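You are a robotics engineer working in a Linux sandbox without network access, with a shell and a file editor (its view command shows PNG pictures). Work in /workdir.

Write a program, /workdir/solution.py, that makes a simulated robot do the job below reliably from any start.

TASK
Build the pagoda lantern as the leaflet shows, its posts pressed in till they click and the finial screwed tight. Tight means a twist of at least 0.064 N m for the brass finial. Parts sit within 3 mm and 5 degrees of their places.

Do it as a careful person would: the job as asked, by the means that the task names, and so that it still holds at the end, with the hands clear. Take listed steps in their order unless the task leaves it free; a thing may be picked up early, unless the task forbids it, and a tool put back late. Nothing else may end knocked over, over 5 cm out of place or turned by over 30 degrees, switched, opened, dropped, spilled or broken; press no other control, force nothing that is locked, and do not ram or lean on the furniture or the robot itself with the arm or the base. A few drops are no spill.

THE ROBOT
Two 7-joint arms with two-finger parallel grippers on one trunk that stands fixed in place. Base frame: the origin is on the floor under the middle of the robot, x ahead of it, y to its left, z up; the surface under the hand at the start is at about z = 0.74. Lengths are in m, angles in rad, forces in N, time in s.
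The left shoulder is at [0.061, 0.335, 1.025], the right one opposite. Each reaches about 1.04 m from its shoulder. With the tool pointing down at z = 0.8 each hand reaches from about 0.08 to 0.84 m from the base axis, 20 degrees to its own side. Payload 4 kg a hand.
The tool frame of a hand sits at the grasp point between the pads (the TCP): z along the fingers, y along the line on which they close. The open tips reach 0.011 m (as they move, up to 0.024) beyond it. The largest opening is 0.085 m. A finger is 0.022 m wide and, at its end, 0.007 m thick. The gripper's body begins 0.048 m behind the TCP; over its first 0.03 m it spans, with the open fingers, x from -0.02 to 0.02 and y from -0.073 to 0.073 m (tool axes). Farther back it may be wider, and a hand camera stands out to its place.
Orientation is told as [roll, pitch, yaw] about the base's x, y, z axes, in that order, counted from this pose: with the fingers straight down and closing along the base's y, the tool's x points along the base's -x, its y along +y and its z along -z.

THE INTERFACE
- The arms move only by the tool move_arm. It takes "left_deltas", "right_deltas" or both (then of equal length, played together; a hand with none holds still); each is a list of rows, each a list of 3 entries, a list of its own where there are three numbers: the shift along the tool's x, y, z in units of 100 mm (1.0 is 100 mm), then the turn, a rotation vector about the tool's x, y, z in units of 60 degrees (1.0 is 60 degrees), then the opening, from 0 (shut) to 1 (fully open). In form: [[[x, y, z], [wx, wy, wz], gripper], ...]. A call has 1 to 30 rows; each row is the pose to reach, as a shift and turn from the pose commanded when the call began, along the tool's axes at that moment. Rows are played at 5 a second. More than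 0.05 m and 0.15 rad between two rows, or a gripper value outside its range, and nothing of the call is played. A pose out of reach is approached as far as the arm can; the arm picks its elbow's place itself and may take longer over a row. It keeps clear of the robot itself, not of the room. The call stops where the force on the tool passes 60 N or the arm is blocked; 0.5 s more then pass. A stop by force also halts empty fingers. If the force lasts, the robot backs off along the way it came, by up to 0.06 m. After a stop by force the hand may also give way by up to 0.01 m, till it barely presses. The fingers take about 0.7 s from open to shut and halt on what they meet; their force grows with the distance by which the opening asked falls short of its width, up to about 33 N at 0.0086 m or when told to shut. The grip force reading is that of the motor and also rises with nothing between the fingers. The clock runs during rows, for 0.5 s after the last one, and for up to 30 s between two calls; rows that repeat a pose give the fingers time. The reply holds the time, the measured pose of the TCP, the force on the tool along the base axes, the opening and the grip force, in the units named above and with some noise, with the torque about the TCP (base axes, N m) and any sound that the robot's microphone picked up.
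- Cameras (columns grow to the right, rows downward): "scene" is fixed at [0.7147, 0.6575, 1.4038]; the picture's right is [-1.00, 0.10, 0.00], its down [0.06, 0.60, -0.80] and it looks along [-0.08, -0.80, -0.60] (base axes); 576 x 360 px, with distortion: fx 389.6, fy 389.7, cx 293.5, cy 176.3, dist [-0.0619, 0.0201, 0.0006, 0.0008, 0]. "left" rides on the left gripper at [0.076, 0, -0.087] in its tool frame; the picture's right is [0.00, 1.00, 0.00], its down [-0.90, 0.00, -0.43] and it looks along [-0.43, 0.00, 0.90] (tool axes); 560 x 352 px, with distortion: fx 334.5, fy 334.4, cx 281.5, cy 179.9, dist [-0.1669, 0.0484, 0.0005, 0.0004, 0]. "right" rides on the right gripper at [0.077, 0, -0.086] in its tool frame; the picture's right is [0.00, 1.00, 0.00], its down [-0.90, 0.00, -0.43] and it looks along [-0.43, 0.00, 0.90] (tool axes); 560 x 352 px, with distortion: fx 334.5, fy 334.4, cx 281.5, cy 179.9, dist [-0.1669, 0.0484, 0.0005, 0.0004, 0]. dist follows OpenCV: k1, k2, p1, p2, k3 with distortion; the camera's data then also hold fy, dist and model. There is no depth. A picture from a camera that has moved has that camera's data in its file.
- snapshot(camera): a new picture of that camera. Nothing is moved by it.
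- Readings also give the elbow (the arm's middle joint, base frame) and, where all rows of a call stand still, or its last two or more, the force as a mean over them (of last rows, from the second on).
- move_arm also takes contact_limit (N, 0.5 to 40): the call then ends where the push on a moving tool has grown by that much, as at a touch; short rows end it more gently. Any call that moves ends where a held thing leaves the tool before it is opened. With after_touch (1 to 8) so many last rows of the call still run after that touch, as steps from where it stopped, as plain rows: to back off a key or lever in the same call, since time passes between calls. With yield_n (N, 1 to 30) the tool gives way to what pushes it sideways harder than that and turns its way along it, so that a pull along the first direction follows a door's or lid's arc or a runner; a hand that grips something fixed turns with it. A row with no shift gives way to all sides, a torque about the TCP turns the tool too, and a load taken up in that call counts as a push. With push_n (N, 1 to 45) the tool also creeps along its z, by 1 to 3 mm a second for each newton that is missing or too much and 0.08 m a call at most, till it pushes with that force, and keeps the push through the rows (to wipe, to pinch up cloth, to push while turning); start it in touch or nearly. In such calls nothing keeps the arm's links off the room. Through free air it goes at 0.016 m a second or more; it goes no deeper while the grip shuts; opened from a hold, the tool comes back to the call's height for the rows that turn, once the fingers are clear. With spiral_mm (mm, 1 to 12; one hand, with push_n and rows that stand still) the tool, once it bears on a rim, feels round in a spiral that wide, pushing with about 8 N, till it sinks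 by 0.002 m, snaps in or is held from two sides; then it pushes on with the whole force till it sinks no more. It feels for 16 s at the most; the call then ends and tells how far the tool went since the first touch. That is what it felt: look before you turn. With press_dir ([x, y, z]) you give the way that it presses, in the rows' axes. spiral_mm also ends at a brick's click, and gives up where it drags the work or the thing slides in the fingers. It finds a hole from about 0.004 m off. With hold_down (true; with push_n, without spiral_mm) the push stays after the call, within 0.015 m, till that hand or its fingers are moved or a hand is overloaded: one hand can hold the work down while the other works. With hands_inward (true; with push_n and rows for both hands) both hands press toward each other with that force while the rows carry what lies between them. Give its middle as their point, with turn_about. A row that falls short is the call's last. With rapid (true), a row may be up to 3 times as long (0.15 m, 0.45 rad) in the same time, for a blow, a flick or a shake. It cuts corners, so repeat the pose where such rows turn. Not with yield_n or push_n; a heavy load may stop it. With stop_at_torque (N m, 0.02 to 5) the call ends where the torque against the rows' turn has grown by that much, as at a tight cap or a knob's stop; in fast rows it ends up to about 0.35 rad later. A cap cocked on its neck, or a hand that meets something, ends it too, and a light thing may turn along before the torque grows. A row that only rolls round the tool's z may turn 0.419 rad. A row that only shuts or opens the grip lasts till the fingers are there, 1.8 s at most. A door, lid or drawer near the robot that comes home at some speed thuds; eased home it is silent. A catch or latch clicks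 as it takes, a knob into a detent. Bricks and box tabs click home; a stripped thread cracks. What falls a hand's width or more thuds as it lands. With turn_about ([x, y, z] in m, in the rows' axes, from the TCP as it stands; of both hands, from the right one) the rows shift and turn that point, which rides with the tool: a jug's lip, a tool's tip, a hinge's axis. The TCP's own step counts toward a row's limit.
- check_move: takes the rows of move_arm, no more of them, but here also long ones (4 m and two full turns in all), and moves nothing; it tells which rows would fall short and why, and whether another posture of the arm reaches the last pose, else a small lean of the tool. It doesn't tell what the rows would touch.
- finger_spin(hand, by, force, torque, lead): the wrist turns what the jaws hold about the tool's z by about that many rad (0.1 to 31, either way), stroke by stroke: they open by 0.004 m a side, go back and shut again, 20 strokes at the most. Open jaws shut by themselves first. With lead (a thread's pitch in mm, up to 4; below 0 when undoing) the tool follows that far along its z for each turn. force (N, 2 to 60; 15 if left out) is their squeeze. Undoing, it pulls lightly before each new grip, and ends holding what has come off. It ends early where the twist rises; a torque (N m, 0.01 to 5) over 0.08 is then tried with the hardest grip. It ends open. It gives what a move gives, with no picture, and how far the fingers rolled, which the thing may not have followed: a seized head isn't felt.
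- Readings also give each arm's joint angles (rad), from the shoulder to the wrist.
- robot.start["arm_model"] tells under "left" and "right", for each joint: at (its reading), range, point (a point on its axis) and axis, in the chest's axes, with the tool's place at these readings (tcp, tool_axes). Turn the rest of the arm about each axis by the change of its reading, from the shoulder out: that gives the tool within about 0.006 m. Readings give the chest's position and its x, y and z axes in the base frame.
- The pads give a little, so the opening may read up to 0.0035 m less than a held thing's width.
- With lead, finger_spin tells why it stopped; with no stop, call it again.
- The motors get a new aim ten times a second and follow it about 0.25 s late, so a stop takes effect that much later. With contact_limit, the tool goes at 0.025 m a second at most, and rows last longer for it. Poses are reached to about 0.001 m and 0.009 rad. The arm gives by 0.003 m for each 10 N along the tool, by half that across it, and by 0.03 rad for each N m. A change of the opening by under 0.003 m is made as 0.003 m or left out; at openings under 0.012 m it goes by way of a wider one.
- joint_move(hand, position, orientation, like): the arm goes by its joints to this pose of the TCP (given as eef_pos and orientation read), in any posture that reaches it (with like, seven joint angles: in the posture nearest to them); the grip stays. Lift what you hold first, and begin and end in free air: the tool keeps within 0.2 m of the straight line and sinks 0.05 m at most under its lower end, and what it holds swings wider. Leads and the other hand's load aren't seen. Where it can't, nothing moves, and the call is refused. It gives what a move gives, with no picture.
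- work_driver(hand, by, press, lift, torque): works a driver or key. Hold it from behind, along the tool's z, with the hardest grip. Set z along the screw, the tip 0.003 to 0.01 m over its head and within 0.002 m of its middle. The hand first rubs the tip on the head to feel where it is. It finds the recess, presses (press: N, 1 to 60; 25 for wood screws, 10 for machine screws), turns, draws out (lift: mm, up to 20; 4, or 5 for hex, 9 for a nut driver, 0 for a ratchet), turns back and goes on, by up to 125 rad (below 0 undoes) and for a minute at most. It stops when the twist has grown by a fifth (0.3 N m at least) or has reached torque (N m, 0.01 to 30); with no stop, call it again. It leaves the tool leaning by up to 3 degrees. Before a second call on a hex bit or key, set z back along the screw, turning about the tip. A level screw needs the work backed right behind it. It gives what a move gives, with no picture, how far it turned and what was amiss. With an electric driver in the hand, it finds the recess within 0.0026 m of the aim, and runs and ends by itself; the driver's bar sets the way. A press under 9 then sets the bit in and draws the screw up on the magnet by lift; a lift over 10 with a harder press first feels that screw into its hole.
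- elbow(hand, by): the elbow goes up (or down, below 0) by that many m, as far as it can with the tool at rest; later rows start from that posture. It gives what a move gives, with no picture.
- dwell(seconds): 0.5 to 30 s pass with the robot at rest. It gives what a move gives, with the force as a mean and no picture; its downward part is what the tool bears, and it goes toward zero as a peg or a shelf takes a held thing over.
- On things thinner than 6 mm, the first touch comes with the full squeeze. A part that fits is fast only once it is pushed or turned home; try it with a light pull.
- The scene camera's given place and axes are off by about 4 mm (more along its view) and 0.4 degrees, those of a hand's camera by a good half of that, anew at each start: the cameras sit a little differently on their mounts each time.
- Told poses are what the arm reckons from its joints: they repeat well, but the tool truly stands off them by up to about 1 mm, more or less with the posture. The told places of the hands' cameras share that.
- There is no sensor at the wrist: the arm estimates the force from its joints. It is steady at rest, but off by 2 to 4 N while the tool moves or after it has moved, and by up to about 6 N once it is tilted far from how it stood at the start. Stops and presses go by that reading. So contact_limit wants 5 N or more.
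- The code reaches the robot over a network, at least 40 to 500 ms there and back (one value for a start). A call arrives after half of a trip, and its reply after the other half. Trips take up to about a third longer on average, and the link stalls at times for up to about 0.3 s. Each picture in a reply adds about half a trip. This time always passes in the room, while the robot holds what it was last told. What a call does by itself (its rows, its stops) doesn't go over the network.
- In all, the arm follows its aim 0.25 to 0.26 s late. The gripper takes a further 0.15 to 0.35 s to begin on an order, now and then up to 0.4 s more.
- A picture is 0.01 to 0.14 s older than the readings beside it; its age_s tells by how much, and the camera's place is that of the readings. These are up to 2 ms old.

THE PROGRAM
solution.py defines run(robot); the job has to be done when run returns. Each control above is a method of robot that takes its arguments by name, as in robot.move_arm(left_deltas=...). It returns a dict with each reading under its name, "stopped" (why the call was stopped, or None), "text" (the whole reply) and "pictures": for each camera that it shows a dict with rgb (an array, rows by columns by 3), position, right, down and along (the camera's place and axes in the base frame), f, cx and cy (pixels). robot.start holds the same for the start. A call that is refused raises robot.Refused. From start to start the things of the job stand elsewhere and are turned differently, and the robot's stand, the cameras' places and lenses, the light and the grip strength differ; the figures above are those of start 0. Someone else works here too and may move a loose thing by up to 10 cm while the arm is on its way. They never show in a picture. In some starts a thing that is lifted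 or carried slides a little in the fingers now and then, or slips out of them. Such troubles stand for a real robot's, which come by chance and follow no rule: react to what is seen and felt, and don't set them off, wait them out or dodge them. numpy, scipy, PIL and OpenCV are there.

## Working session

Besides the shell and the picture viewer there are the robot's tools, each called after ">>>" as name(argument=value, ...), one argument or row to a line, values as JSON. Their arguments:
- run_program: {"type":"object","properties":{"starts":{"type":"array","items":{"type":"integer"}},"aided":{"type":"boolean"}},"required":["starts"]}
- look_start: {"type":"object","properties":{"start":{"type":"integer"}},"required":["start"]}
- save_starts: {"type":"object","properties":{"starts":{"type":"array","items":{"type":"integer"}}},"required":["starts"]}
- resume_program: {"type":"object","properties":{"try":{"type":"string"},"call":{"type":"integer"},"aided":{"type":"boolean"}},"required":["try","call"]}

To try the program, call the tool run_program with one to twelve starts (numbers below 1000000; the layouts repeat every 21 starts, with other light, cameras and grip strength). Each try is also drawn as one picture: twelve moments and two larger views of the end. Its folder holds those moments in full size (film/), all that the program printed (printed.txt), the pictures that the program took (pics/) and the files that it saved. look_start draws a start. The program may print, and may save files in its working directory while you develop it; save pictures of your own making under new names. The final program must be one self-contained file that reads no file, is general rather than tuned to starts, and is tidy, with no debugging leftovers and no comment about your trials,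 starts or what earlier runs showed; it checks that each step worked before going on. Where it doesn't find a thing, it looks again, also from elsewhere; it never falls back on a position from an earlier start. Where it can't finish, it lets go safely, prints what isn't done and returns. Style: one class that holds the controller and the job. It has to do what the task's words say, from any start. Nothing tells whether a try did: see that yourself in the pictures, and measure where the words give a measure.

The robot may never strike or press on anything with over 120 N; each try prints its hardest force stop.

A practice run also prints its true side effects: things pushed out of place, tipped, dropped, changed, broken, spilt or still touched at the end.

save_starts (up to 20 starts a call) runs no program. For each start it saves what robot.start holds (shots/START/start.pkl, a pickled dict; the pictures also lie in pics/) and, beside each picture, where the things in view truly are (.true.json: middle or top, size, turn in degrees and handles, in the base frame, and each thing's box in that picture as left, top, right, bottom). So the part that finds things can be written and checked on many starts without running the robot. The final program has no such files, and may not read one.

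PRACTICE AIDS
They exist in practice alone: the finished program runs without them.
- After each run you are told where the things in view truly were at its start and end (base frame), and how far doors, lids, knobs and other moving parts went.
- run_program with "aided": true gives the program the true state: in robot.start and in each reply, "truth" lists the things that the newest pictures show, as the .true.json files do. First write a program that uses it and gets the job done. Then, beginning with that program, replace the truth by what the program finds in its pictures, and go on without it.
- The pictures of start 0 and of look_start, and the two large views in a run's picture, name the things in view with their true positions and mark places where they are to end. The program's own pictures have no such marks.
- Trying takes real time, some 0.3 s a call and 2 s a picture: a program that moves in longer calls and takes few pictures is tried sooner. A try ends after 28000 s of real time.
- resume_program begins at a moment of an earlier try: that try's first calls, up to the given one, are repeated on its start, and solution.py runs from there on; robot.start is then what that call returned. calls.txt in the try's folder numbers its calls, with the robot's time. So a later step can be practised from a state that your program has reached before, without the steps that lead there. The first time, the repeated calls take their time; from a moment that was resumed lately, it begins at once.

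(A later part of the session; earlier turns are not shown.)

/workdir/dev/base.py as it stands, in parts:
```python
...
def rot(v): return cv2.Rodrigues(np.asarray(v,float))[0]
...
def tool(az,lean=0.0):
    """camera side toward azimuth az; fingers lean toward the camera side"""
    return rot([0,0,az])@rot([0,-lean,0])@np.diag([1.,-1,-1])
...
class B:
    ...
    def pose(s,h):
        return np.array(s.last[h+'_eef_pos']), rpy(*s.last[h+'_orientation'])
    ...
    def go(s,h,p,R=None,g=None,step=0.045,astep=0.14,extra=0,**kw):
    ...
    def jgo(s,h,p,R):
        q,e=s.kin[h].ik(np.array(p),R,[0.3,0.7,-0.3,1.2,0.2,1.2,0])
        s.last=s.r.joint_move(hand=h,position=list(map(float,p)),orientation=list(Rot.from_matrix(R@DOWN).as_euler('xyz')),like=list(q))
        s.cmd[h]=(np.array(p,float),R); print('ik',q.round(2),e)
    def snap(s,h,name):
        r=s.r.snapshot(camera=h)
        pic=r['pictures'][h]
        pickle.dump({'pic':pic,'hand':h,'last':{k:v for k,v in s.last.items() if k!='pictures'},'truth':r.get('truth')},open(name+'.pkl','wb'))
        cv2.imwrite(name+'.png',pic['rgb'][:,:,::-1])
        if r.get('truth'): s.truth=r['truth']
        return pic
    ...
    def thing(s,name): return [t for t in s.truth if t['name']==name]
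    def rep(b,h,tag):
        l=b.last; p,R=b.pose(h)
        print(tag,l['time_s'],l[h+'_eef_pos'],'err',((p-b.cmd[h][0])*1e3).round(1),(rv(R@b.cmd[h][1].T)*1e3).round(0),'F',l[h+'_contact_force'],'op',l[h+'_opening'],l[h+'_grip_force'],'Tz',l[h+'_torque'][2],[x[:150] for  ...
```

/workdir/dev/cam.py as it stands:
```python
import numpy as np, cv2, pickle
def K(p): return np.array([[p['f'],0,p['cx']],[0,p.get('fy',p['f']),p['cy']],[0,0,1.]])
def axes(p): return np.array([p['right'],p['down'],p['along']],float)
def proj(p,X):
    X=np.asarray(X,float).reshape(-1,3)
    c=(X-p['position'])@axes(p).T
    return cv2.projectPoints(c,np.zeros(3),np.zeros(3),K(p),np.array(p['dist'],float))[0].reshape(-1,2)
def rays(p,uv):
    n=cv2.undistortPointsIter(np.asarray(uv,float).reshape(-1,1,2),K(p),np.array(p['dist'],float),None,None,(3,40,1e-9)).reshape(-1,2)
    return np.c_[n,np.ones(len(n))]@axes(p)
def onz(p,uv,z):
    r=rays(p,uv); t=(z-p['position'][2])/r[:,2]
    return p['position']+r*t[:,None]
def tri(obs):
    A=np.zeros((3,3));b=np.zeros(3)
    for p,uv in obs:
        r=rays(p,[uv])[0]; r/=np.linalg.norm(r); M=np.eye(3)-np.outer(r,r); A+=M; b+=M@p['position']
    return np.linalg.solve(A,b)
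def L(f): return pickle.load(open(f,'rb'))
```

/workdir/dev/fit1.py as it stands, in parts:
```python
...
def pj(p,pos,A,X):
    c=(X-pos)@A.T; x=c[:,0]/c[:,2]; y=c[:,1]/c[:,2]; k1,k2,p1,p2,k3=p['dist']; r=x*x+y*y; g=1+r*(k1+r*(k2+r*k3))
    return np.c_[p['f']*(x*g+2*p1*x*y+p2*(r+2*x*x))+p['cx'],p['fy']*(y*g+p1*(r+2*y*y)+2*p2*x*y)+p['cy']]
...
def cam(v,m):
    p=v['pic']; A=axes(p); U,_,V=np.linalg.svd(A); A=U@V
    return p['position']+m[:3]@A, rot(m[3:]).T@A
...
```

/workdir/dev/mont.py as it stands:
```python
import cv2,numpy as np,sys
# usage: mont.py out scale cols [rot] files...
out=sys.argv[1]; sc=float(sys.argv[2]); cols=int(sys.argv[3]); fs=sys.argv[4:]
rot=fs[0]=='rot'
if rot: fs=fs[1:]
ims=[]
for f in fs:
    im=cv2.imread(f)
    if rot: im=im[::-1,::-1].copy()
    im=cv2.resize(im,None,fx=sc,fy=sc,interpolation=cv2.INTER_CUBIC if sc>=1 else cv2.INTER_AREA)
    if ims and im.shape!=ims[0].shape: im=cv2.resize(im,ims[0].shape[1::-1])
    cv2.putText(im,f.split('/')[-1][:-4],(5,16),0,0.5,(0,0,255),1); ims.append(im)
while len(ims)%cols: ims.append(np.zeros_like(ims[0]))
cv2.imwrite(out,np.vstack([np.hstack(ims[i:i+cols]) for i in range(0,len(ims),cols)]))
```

View /workdir/view/a.png

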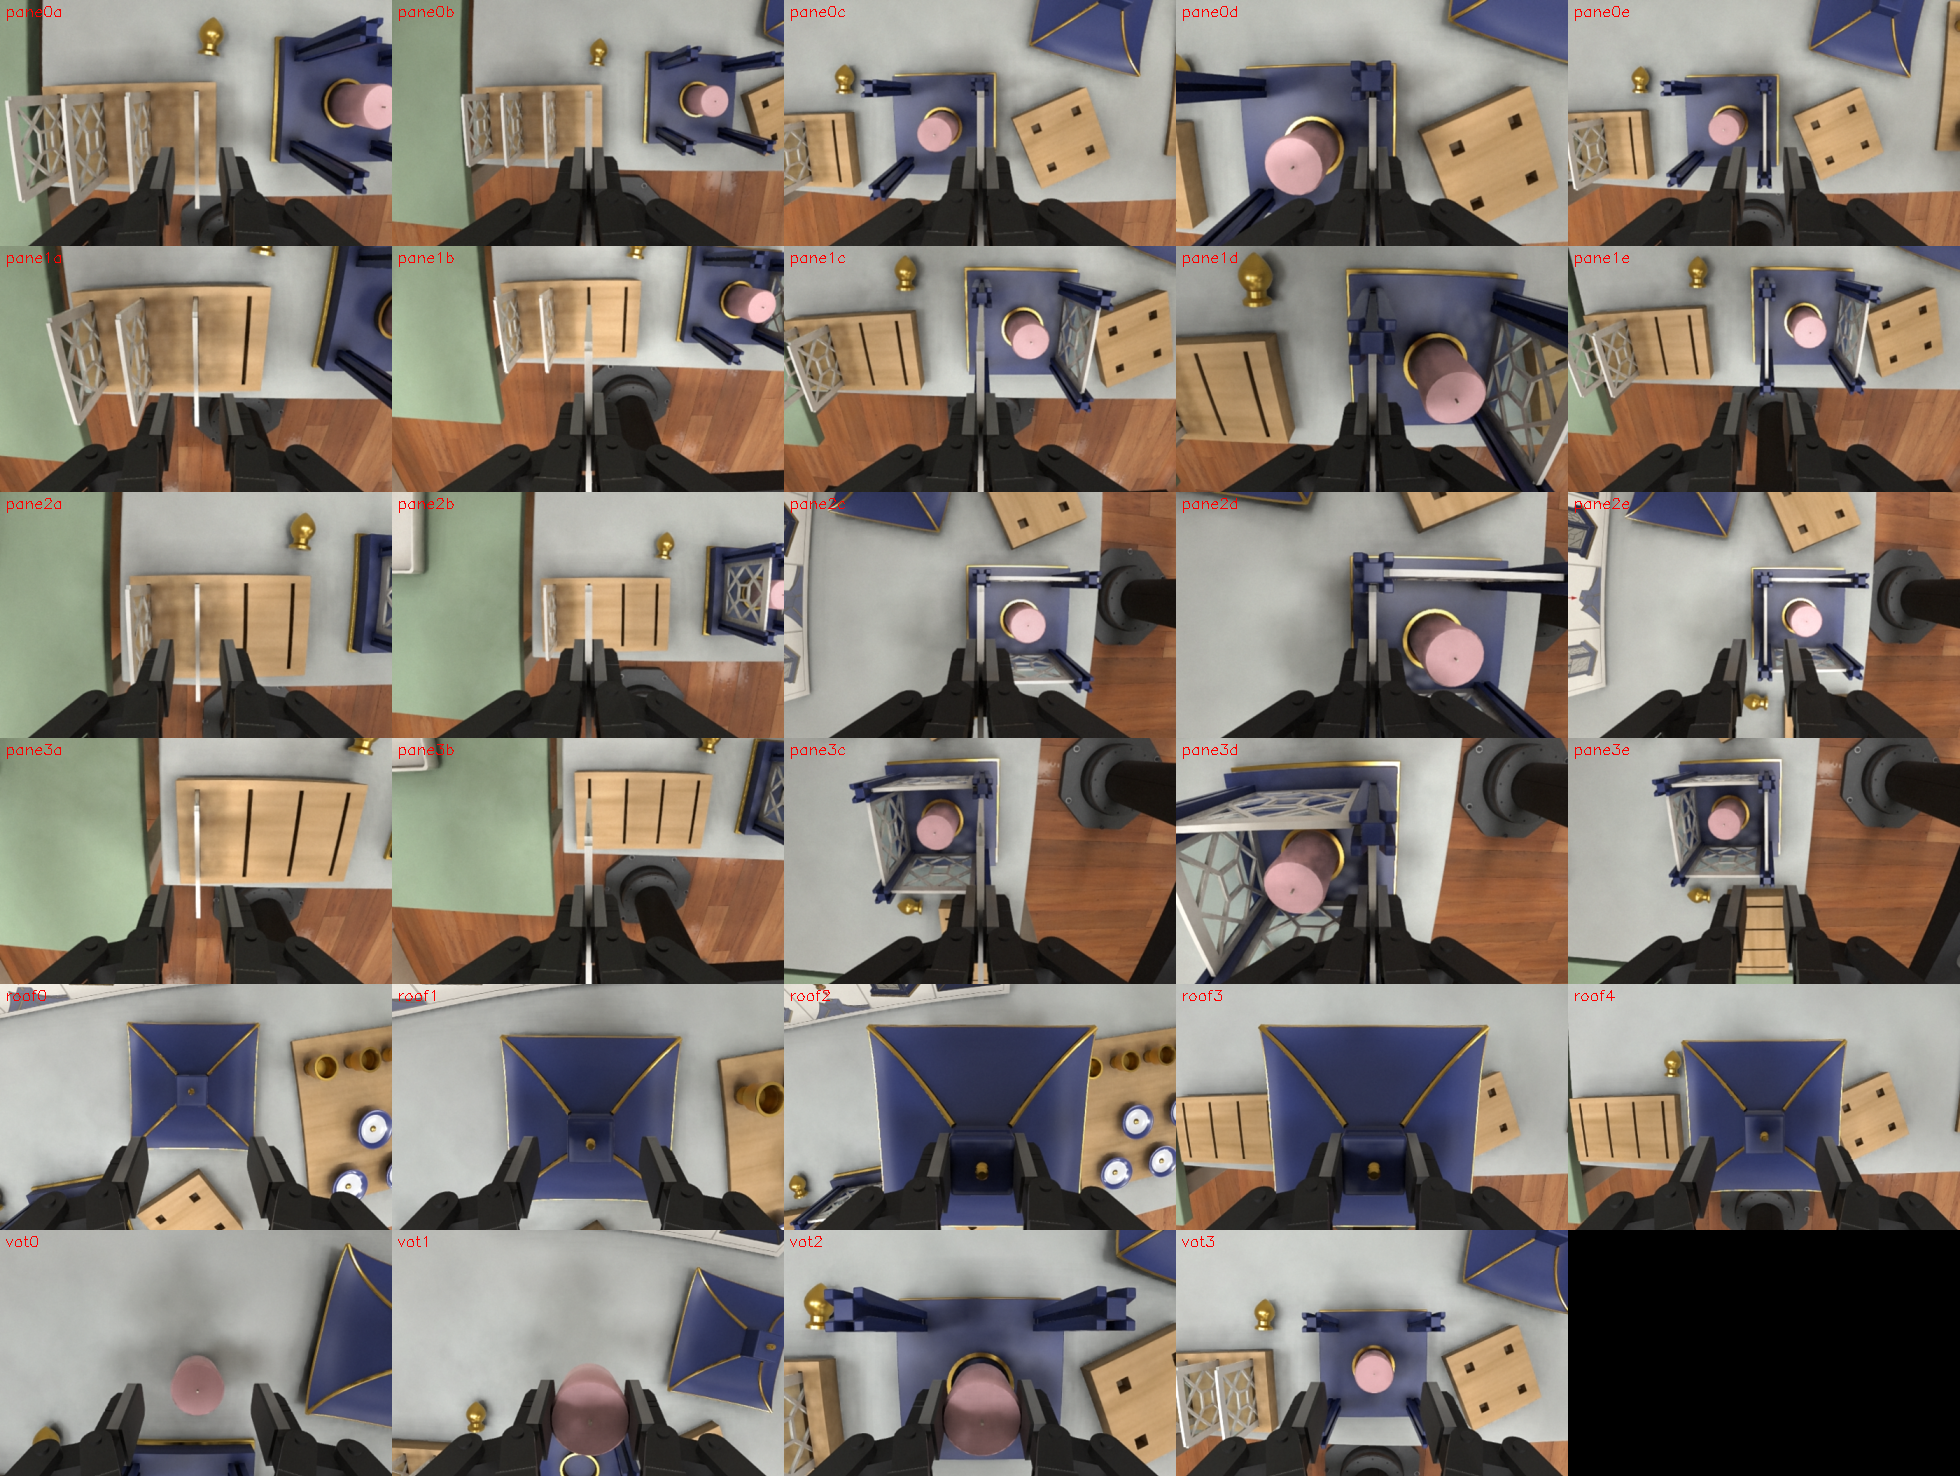

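```bash
cd /workdir; tail -1 runs/009_start1/calls.txt; cat > dev/ortho.py <<'E'
import sys; sys.path.insert(0,'dev')
from fit1 import *
def ortho(v,m,c,z,half,res=0.0001,yaw=0):
    pos,A=cam(v,np.array(m)*1e-3); g=np.arange(-half,half,res); X,Y=np.meshgrid(g,-g)
    P=np.c_[X.ravel(),Y.ravel(),0*X.ravel()]@rot([0,0,yaw]).T+[c[0],c[1],z]
    uv=pj(v['pic'],pos,A,P).reshape(*X.shape,2).astype(np.float32)
    im=cv2.remap(v['pic']['rgb'][...,::-1],uv[...,0],uv[...,1],cv2.INTER_CUBIC)
    n=len(g)
    for k in range(-int(half/0.005),int(half/0.005)+1):
        i=int(n/2+k*0.005/res)
        for j in range(-int(half/0.005),int(half/0.005)+1):
            cv2.circle(im,(i,int(n/2+j*0.005/res)),2 if (k%2 or j%2) else 3,(0,0,255) if k or j else (0,255,0),-1)
    return im
ML=[0.38,1.04,-0.52,1.08,-1.39,0.52]; MR=[0.12,-0.58,1.86,-5.33,-0.43,2.2]
if __name__=='__main__':
    a=ortho(L('runs/008_start1/in0.pkl'),MR,(0.68,0.157),0.753,0.03)
    b=ortho(L('runs/009_start1/pane1d.pkl'),ML,(0.68,0.157),0.753,0.03)
    c=ortho(L('runs/009_start1/pane0d.pkl'),ML,(0.668,-0.0384),0.869,0.015,0.00005,np.radians(1.4))
    d=ortho(L('runs/009_start1/roof1.pkl'),MR,(0.788,-0.195),0.819,0.03,yaw=np.radians(-11))
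    e=ortho(L('runs/009_start1/roof0.pkl'),MR,(0.788,-0.195),0.765,0.09,0.0003,yaw=np.radians(-11))
    f=ortho(L('runs/009_start1/pane0a.pkl'),ML,(0.5746,0.168),0.84,0.06,0.0002,yaw=np.radians(2))
    cv2.imwrite('view/a.png',np.vstack([np.hstack([x[:600,:600] for x in r]) for r in ([a,b,c],[d,e,f])]))
E
python3 dev/ortho.py
```

```text
182 309.5 s snapshot
```

View /workdir/view/a.png

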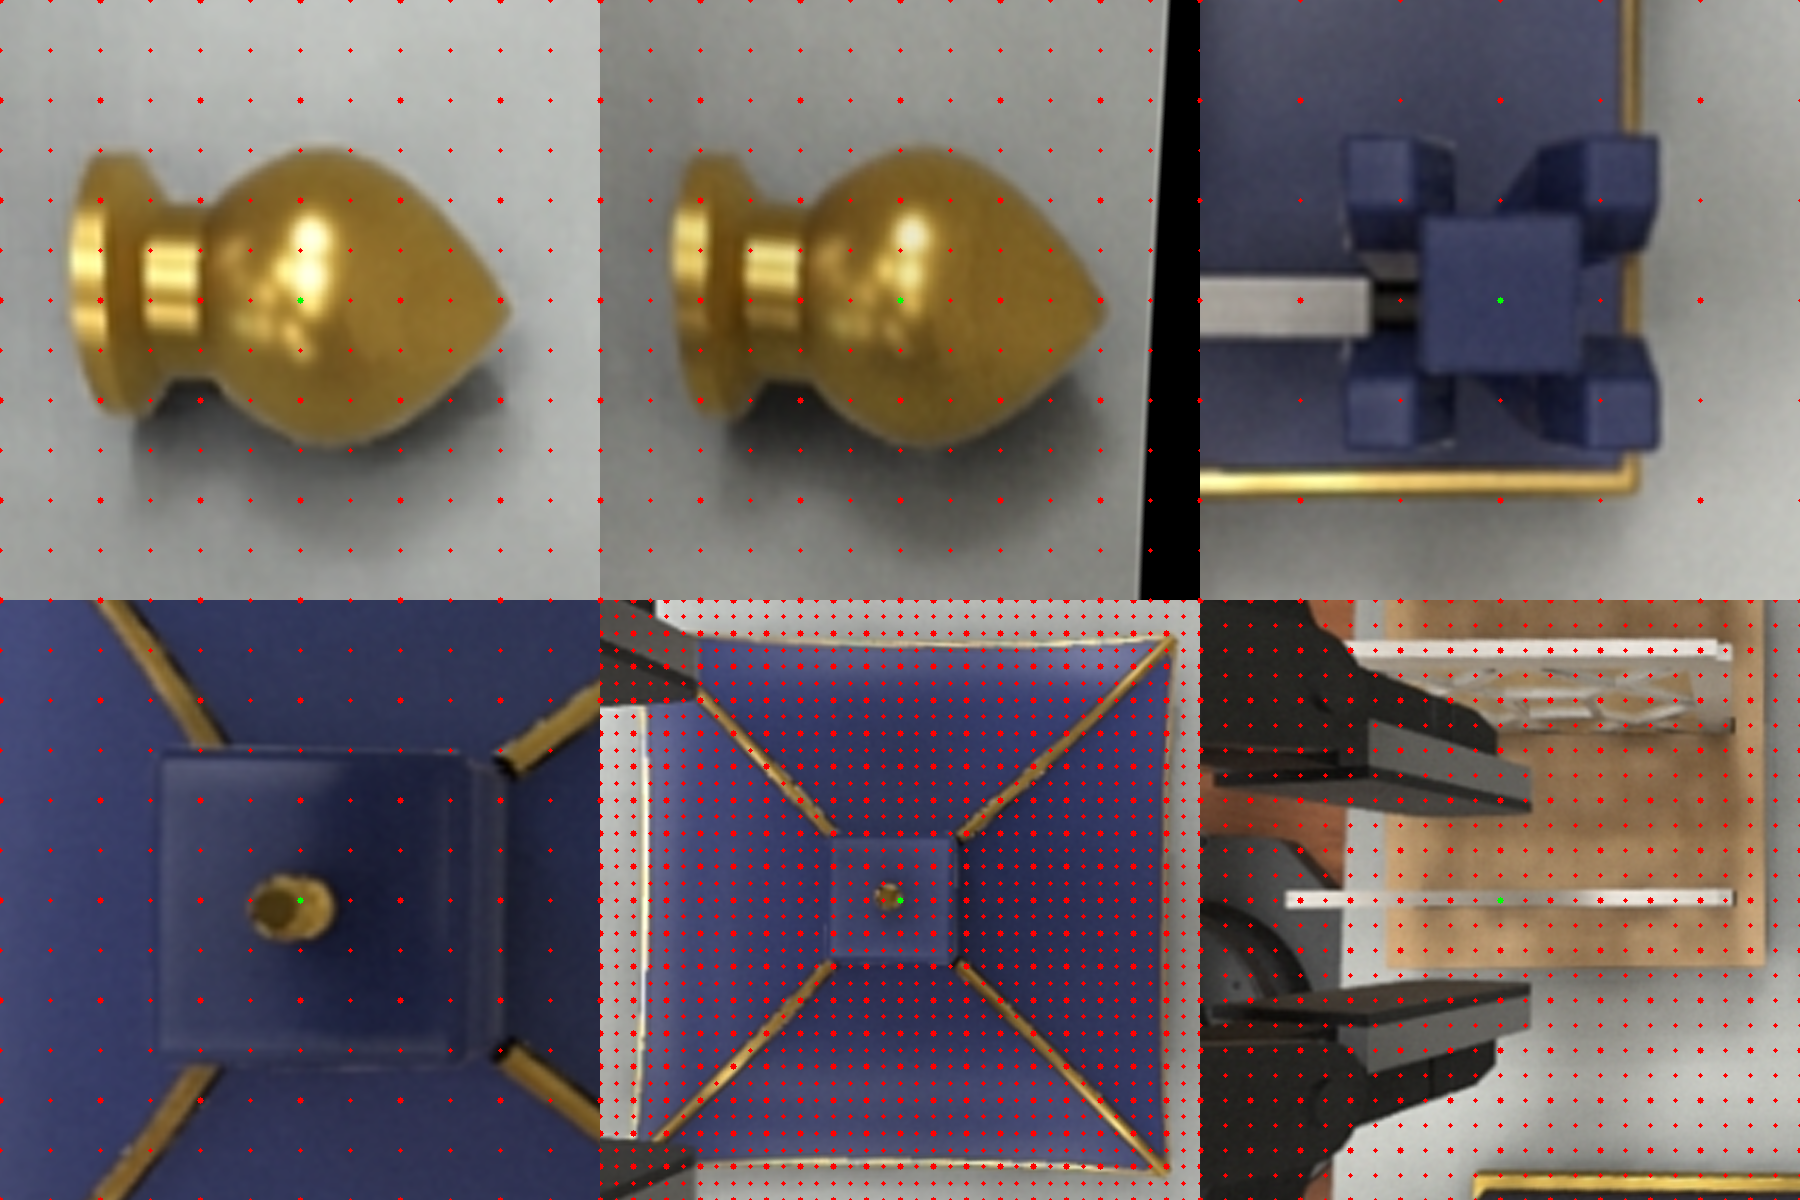

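```bash
cd /workdir; cat > dev/e1.py <<'E'
Z=np.array([0,0,1.])
def run(robot):
    b=B(robot)
    b.go('right',[0.55,-0.35,1.08],g=1)
    h='left'; b.grip[h]=0.5
    f=np.array([0.682,0.1568,0.7535]); az=np.radians(-6)
    def tcp(c,R,d=0.006): return c-R[:,2]*(0.024-d)
    R=tool(az,0.0)
    b.go(h,tcp(f,R)+Z*0.25,R); b.go(h,tcp(f,R)+Z*0.05); b.snap(h,'f0')
    b.go(h,tcp(f,R,0.01),step=0.01,contact_limit=6); b.go(h,None,g=0,extra=4); b.rep(h,'shut'); b.snap(h,'f1')
    b.go(h,tcp(f,R,0.01)+Z*0.02,step=0.01)
    f=np.array([0.72,0.30,0.7535]); az=-np.pi/2
    b.go(h,tcp(f,R,0.01)+Z*0.02); R=tool(az,0); b.go(h,None,R)
    b.go(h,tcp(f,R,0.01)-Z*0.002,step=0.003,contact_limit=5); b.rep(h,'laid'); b.go(h,None,g=0.5,extra=3)
    b.go(h,tcp(f,R)+Z*0.06); b.snap(h,'f2'); print(b.thing('brass finial'))
    R=tool(az,-0.55)
    b.go(h,tcp(f,R)+Z*0.04,R); b.snap(h,'f3'); b.go(h,tcp(f,R),step=0.01,contact_limit=6); b.rep(h,'down'); b.go(h,None,g=0,extra=4); b.rep(h,'shut'); b.snap(h,'f4')
    b.go(h,tcp(f,R)+Z*0.1,step=0.02)
    f=np.array([0.70,0.36,0.762])
    R=tool(az,np.radians(85)-0.55)
    b.go(h,tcp(f,R)+Z*0.1,R); b.rep(h,'turned'); print(b.last['left_joint angles']); b.snap(h,'f5'); print(b.thing('brass finial'))
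    b.go(h,tcp(f,R)+Z*0.015); b.go(h,tcp(f,R)-Z*0.003,step=0.002,contact_limit=5); b.rep(h,'stood'); b.go(h,None,g=0.5,extra=3); b.snap(h,'f6')
    b.go(h,tcp(f,R)+Z*0.1); R=tool(0,0); b.go(h,f+Z*0.08,R); b.snap(h,'f7'); t=b.thing('brass finial')[0]; print(t)
    f=np.array([*t['centre'][:2],0.74])
    b.go(h,f+Z*0.031,step=0.01); b.go(h,None,g=0,extra=4); b.rep(h,'shut'); d=b.pose(h)[0]-f; b.snap(h,'f8')
    b.go(h,f+Z*0.27); b.snap(h,'f9')
    s=np.array([0.618,0.0118,0.948])
    b.go(h,s+d+Z*0.02); b.go(h,s+d+Z*0.005,extra=1); b.rep(h,'hover'); b.snap(h,'fa')
    b.go(h,s+d-Z*0.01,step=0.001,contact_limit=5); b.rep(h,'touch'); b.snap(h,'fb'); print(b.thing('brass finial'))
E
cat dev/base.py dev/e1.py > solution.py
```

```text
(no output)
```

>>> resume_program(
  try="runs/009_start1",
  call=182,
  aided=true,
)

```text
start 1: the program ran to its end; ended at 379 s after 39 calls; force stops 0; side effects: none; picture: runs/010_start1/film.png
truly, at the start (base frame, m): lantern plinth middle [0.616, 0.011, 0.756], turned -88.0 degrees; fretwork pane middle [0.569, 0.318, 0.793], turned 2.0 degrees; fretwork pane middle [0.571, 0.268, 0.793], turned 2.0 degrees; fretwork pane middle [0.573, 0.218, 0.793], turned 2.0 degrees; fretwork pane middle [0.575, 0.168, 0.793], turned 2.0 degrees; pink votive middle [0.756, 0.002, 0.77], turned 48.0 degrees; pagoda roof middle [0.788, -0.195, 0.784], turned -101.0 degrees; grooved post middle [0.562, -0.141, 0.808], turned -65.0 degrees; grooved post middle [0.587, -0.195, 0.808], turned -65.0 degrees; grooved post middle [0.642, -0.169, 0.808], turned -65.0 degrees; grooved post middle [0.616, -0.115, 0.808], turned -65.0 degrees; brass finial middle [0.68, 0.157, 0.754], turned 174.0 degrees; pane block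 middle [0.572, 0.243, 0.753], turned -88.0 degrees; post block middle [0.602, -0.155, 0.751], turned -65.0 degrees; drip pan middle [0.61, -0.388, 0.765], turned -90.0 degrees; drip pan middle [0.61, -0.475, 0.765], turned -90.0 degrees
truly, at the end (base frame, m): lantern plinth middle [0.617, 0.011, 0.756], turned -88.0 degrees; fretwork pane middle [0.618, -0.04, 0.811], turned 2.0 degrees; pink votive middle [0.616, 0.011, 0.794], turned 47.0 degrees; pagoda roof middle [0.616, 0.011, 0.904], turned -89.0 degrees; grooved post middle [0.568, -0.04, 0.811], turned -88.0 degrees; grooved post middle [0.668, -0.038, 0.811], turned -88.0 degrees; brass finial middle [0.674, 0.193, 0.754], turned -61.0 degrees; post block middle [0.602, -0.155, 0.751], turned -65.0 degrees; drip pan middle [0.61, -0.388, 0.765], turned -90.0 degrees; pane block middle [0.572, 0.243, 0.753], turned -88.0 degrees; drip pan middle [0.61, -0.475, 0.765], turned -90.0 degrees; drip pan middle [0.688, -0.431, 0.765], turned -90.0 degrees; drip pan middle [0.688, -0.519, 0.765], turned -90.0 degrees; drip pan middle [0.61, -0.562, 0.765], turned -90.0 degrees; plain brass cup middle [0.785, -0.355, 0.771], turned -90.0 degrees; peg board middle [0.7, -0.475, 0.753], turned -90.0 degrees
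shut 319.9 [0.6819, 0.1571, 0.8119] err [-0.4 -1.5 -0.3] [12.  2.  1.] F [-1.2, 1.0, -0.5] op 0.0 23.4 Tz 0.19 
laid 328.9 [0.7199, 0.2997, 0.7659] err [-0.1 -0.3  0.4] [10.  0.  2.] F [-1.6, 0.7, 0.4] op 0.0 23.5 Tz 0.23 
[{'name': 'brass finial', 'centre': [0.679, 0.205, 0.754], 'size': [0.027, 0.027, 0.04], 'yaw': -62.0, 'tilt': 82, 'foot_top_z': [0.734, 0.774]}]
down 336.7 [0.7196, 0.29, 0.769] err [-0.4 -0.6  0.2] [ 9. -4.  5.] F [-1.9, 0.8, -0.7] op 0.0427 0.1 Tz 0.25 
shut 339.0 [0.7204, 0.2897, 0.7699] err [ 0.4 -0.9  1.1] [10. -2.  2.] F [-1.6, 1.5, -0.4] op 0.0 23.2 Tz 0.14 
turned 344.5 [0.6992, 0.3726, 0.8734] err [-0.8 -1.9  0.7] [12.  0.  0.] F [0.0, 2.0, -1.0] op 0.0 23.2 Tz -0.07 
[-0.621, 1.391, -0.956, 0.581, 0.044, 1.59, 1.789]
[{'name': 'brass finial', 'centre': [0.679, 0.205, 0.754], 'size': [0.027, 0.027, 0.04], 'yaw': -62.0, 'tilt': 82, 'foot_top_z': [0.734, 0.774]}]
stood 349.2 [0.7, 0.3735, 0.7714] err [ 0.  -1.   1.7] [12. -0. -2.] F [-1.1, 3.2, -0.5] op 0.0 23.5 Tz -0.02 
{'name': 'brass finial', 'centre': [0.679, 0.205, 0.754], 'size': [0.027, 0.027, 0.04], 'yaw': -62.0, 'tilt': 82, 'foot_top_z': [0.734, 0.774]}
shut 368.4 [0.6799, 0.204, 0.773] err [ 0.9 -1.   2. ] [ 7. -4.  4.] F [-0.1, 2.0, 4.1] op 0.0273 15.4 Tz 0.07 
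hover 375.0 [0.6183, 0.0074, 0.9843] err [-0.6 -3.4 -1.7] [7. 0. 4.] F [-0.4, 0.7, -0.2] op 0.0273 15.6 Tz 0.16 
touch 379.1 [0.6186, 0.008, 0.9688] err [-0.3 -2.8 -2.2] [7. 0. 4.] F [0.3, -0.4, 0.4] op 0.0273 15.6 Tz 0.2 
[{'name': 'brass finial', 'centre': [0.674, 0.193, 0.754], 'size': [0.027, 0.027, 0.04], 'yaw': -61.0, 'tilt': 84, 'foot_top_z': [0.735, 0.772]}]
```

```bash
cd /workdir; R=$(ls -d runs/*|tail -1); tail -1 $R/calls.txt; python3 dev/mont.py view/a.png 0.8 4 $R/f?.png
```

```text
221 379.2 s snapshot
```

View /workdir/view/a.png

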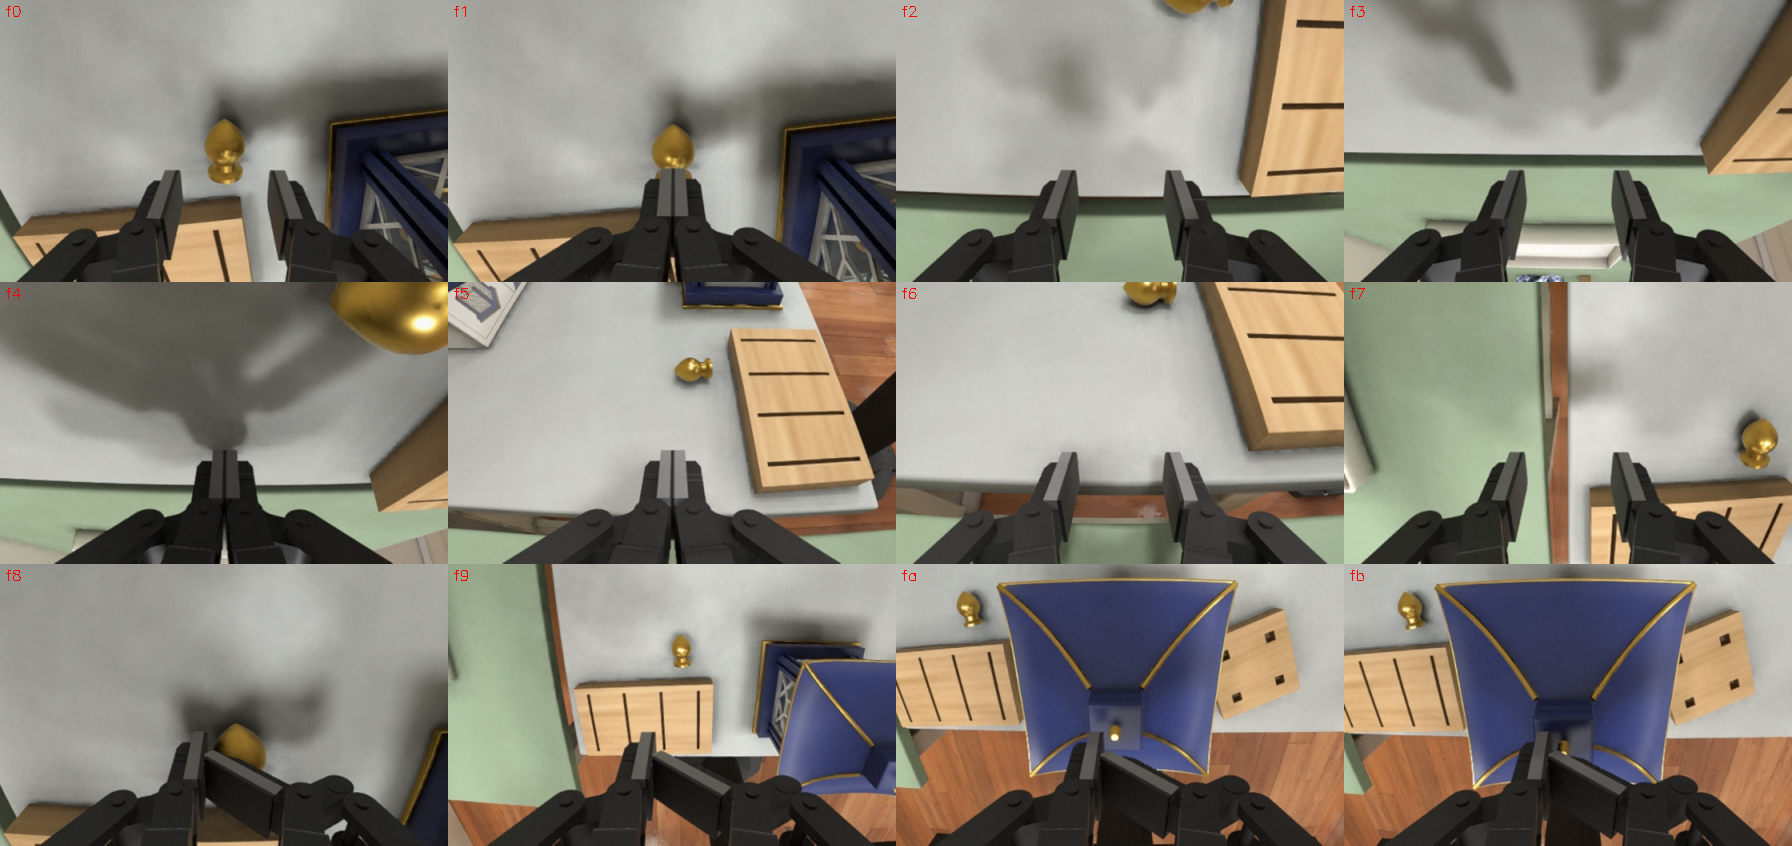

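```bash
cd /workdir
grep -n snapshot runs/010_start1/calls.txt | head -4; cat > dev/e1.py <<'E'
Z=np.array([0,0,1.])
def run(robot):
    b=B(robot)
    h='left'; b.grip[h]=0.5
    def tcp(c,R,d=0.006): return c-R[:,2]*(0.024-d)
    f=np.array([0.681,0.205,0.7535]); az=0
    R=tool(az,0.0)
    b.jgo(h,tcp(f,R)+Z*0.2,R); b.go(h,tcp(f,R)+Z*0.05); b.snap(h,'f0')
    b.go(h,tcp(f,R,0.01),step=0.01,contact_limit=6); b.go(h,None,g=0,extra=4); b.rep(h,'shut'); b.snap(h,'f1')
    b.go(h,tcp(f,R,0.01)+Z*0.05,step=0.01)
    f=np.array([0.72,0.30,0.7535]); az=-np.pi/2
    b.go(h,tcp(f,R,0.01)+Z*0.05); R=tool(az,0); b.go(h,None,R); b.go(h,tcp(f,R,0.01)+Z*0.01)
    b.go(h,tcp(f,R,0.01)-Z*0.002,step=0.003,contact_limit=5); b.rep(h,'laid'); b.go(h,None,g=0.5,extra=3)
    b.go(h,tcp(f,R)+Z*0.06); b.snap(h,'f2'); print(b.thing('brass finial'))
    R=tool(az,-0.55)
    b.go(h,tcp(f,R)+Z*0.04,R); b.snap(h,'f3'); b.go(h,tcp(f,R),step=0.01,contact_limit=6); b.rep(h,'down'); b.go(h,None,g=0,extra=4); b.rep(h,'shut'); b.snap(h,'f4')
    b.go(h,tcp(f,R)+Z*0.1,step=0.02)
    f=np.array([0.70,0.30,0.762])
    R=tool(az,np.radians(85)-0.55)
    b.go(h,tcp(f,R)+Z*0.1,R); b.rep(h,'turned'); print(b.last['left_joint angles']); b.snap(h,'f5'); print(b.thing('brass finial'))
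    b.go(h,tcp(f,R)+Z*0.015); b.go(h,tcp(f,R)-Z*0.003,step=0.002,contact_limit=5); b.rep(h,'stood'); b.go(h,None,g=0.5,extra=3); b.snap(h,'f6')
    b.go(h,tcp(f,R)+Z*0.1); R=tool(0,0); b.go(h,f+Z*0.08,R); b.snap(h,'f7'); t=b.thing('brass finial')[0]; print(t)
    f=np.array([*t['centre'][:2],0.74])
    b.go(h,f+Z*0.031,step=0.01); b.go(h,None,g=0,extra=4); b.rep(h,'shut'); d=b.pose(h)[0]-f; b.snap(h,'f8')
    b.go(h,f+Z*0.27); b.snap(h,'f9')
    t=b.thing('pagoda roof') or [{'centre':[0.616,0.011]}]; print(t)
    s=np.array([*t[0]['centre'][:2],0.948])
    b.go(h,s+d+Z*0.02); b.go(h,s+d+Z*0.005,extra=1); b.rep(h,'hover'); b.snap(h,'fa')
    b.go(h,s+d-Z*0.01,step=0.001,contact_limit=5); b.rep(h,'touch'); b.snap(h,'fb'); print(b.thing('brass finial'))
    r=robot.check_move(left_deltas=[[[0,0,-0.1],[0,0,0],0],[[3,0,-0.1],[0,0,0],0],[[0,0,-0.1],[0,0,3],0]]); print(r['text'])
    for k in range(3):
        b.last=robot.finger_spin(hand=h,by=15,lead=1.0,torque=0.075); b.rep(h,'spin'); b.snap(h,f'g{k}'); print(b.thing('brass finial'),b.thing('pagoda roof'),b.thing('lantern plinth'))
E
cat dev/base.py dev/e1.py > solution.py
```

```text
10:10 28.6 s snapshot
14:14 36.8 s snapshot
17:17 41.0 s snapshot
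25:25 56.8 s snapshot
```

```bash
cd /workdir && ls && awk '$1>182' runs/010_start1/calls.txt | head -50
```

```text
dev
pics
runs
sheet.py
shots
solution.py
start0
view
183 312.2 s move_arm
184 314.1 s move_arm
185 315.9 s move_arm
186 316.1 s snapshot
187 317.7 s move_arm
188 319.9 s move_arm
189 320.1 s snapshot
190 321.4 s move_arm
191 323.0 s move_arm
192 326.6 s move_arm
193 328.9 s move_arm
194 331.1 s move_arm
195 332.4 s move_arm
196 332.5 s snapshot
197 334.2 s move_arm
198 334.4 s snapshot
199 336.7 s move_arm
200 339.0 s move_arm
201 339.1 s snapshot
202 340.9 s move_arm
203 344.5 s move_arm
204 344.6 s snapshot
205 346.5 s move_arm
206 349.2 s move_arm
207 351.2 s move_arm
208 351.4 s snapshot
209 353.5 s move_arm
210 356.8 s move_arm
211 357.0 s snapshot
212 361.9 s move_arm
213 368.4 s move_arm
214 368.5 s snapshot
215 370.5 s move_arm
216 370.7 s snapshot
217 373.2 s move_arm
218 375.0 s move_arm
219 375.1 s snapshot
220 379.1 s move_arm
221 379.2 s snapshot
```

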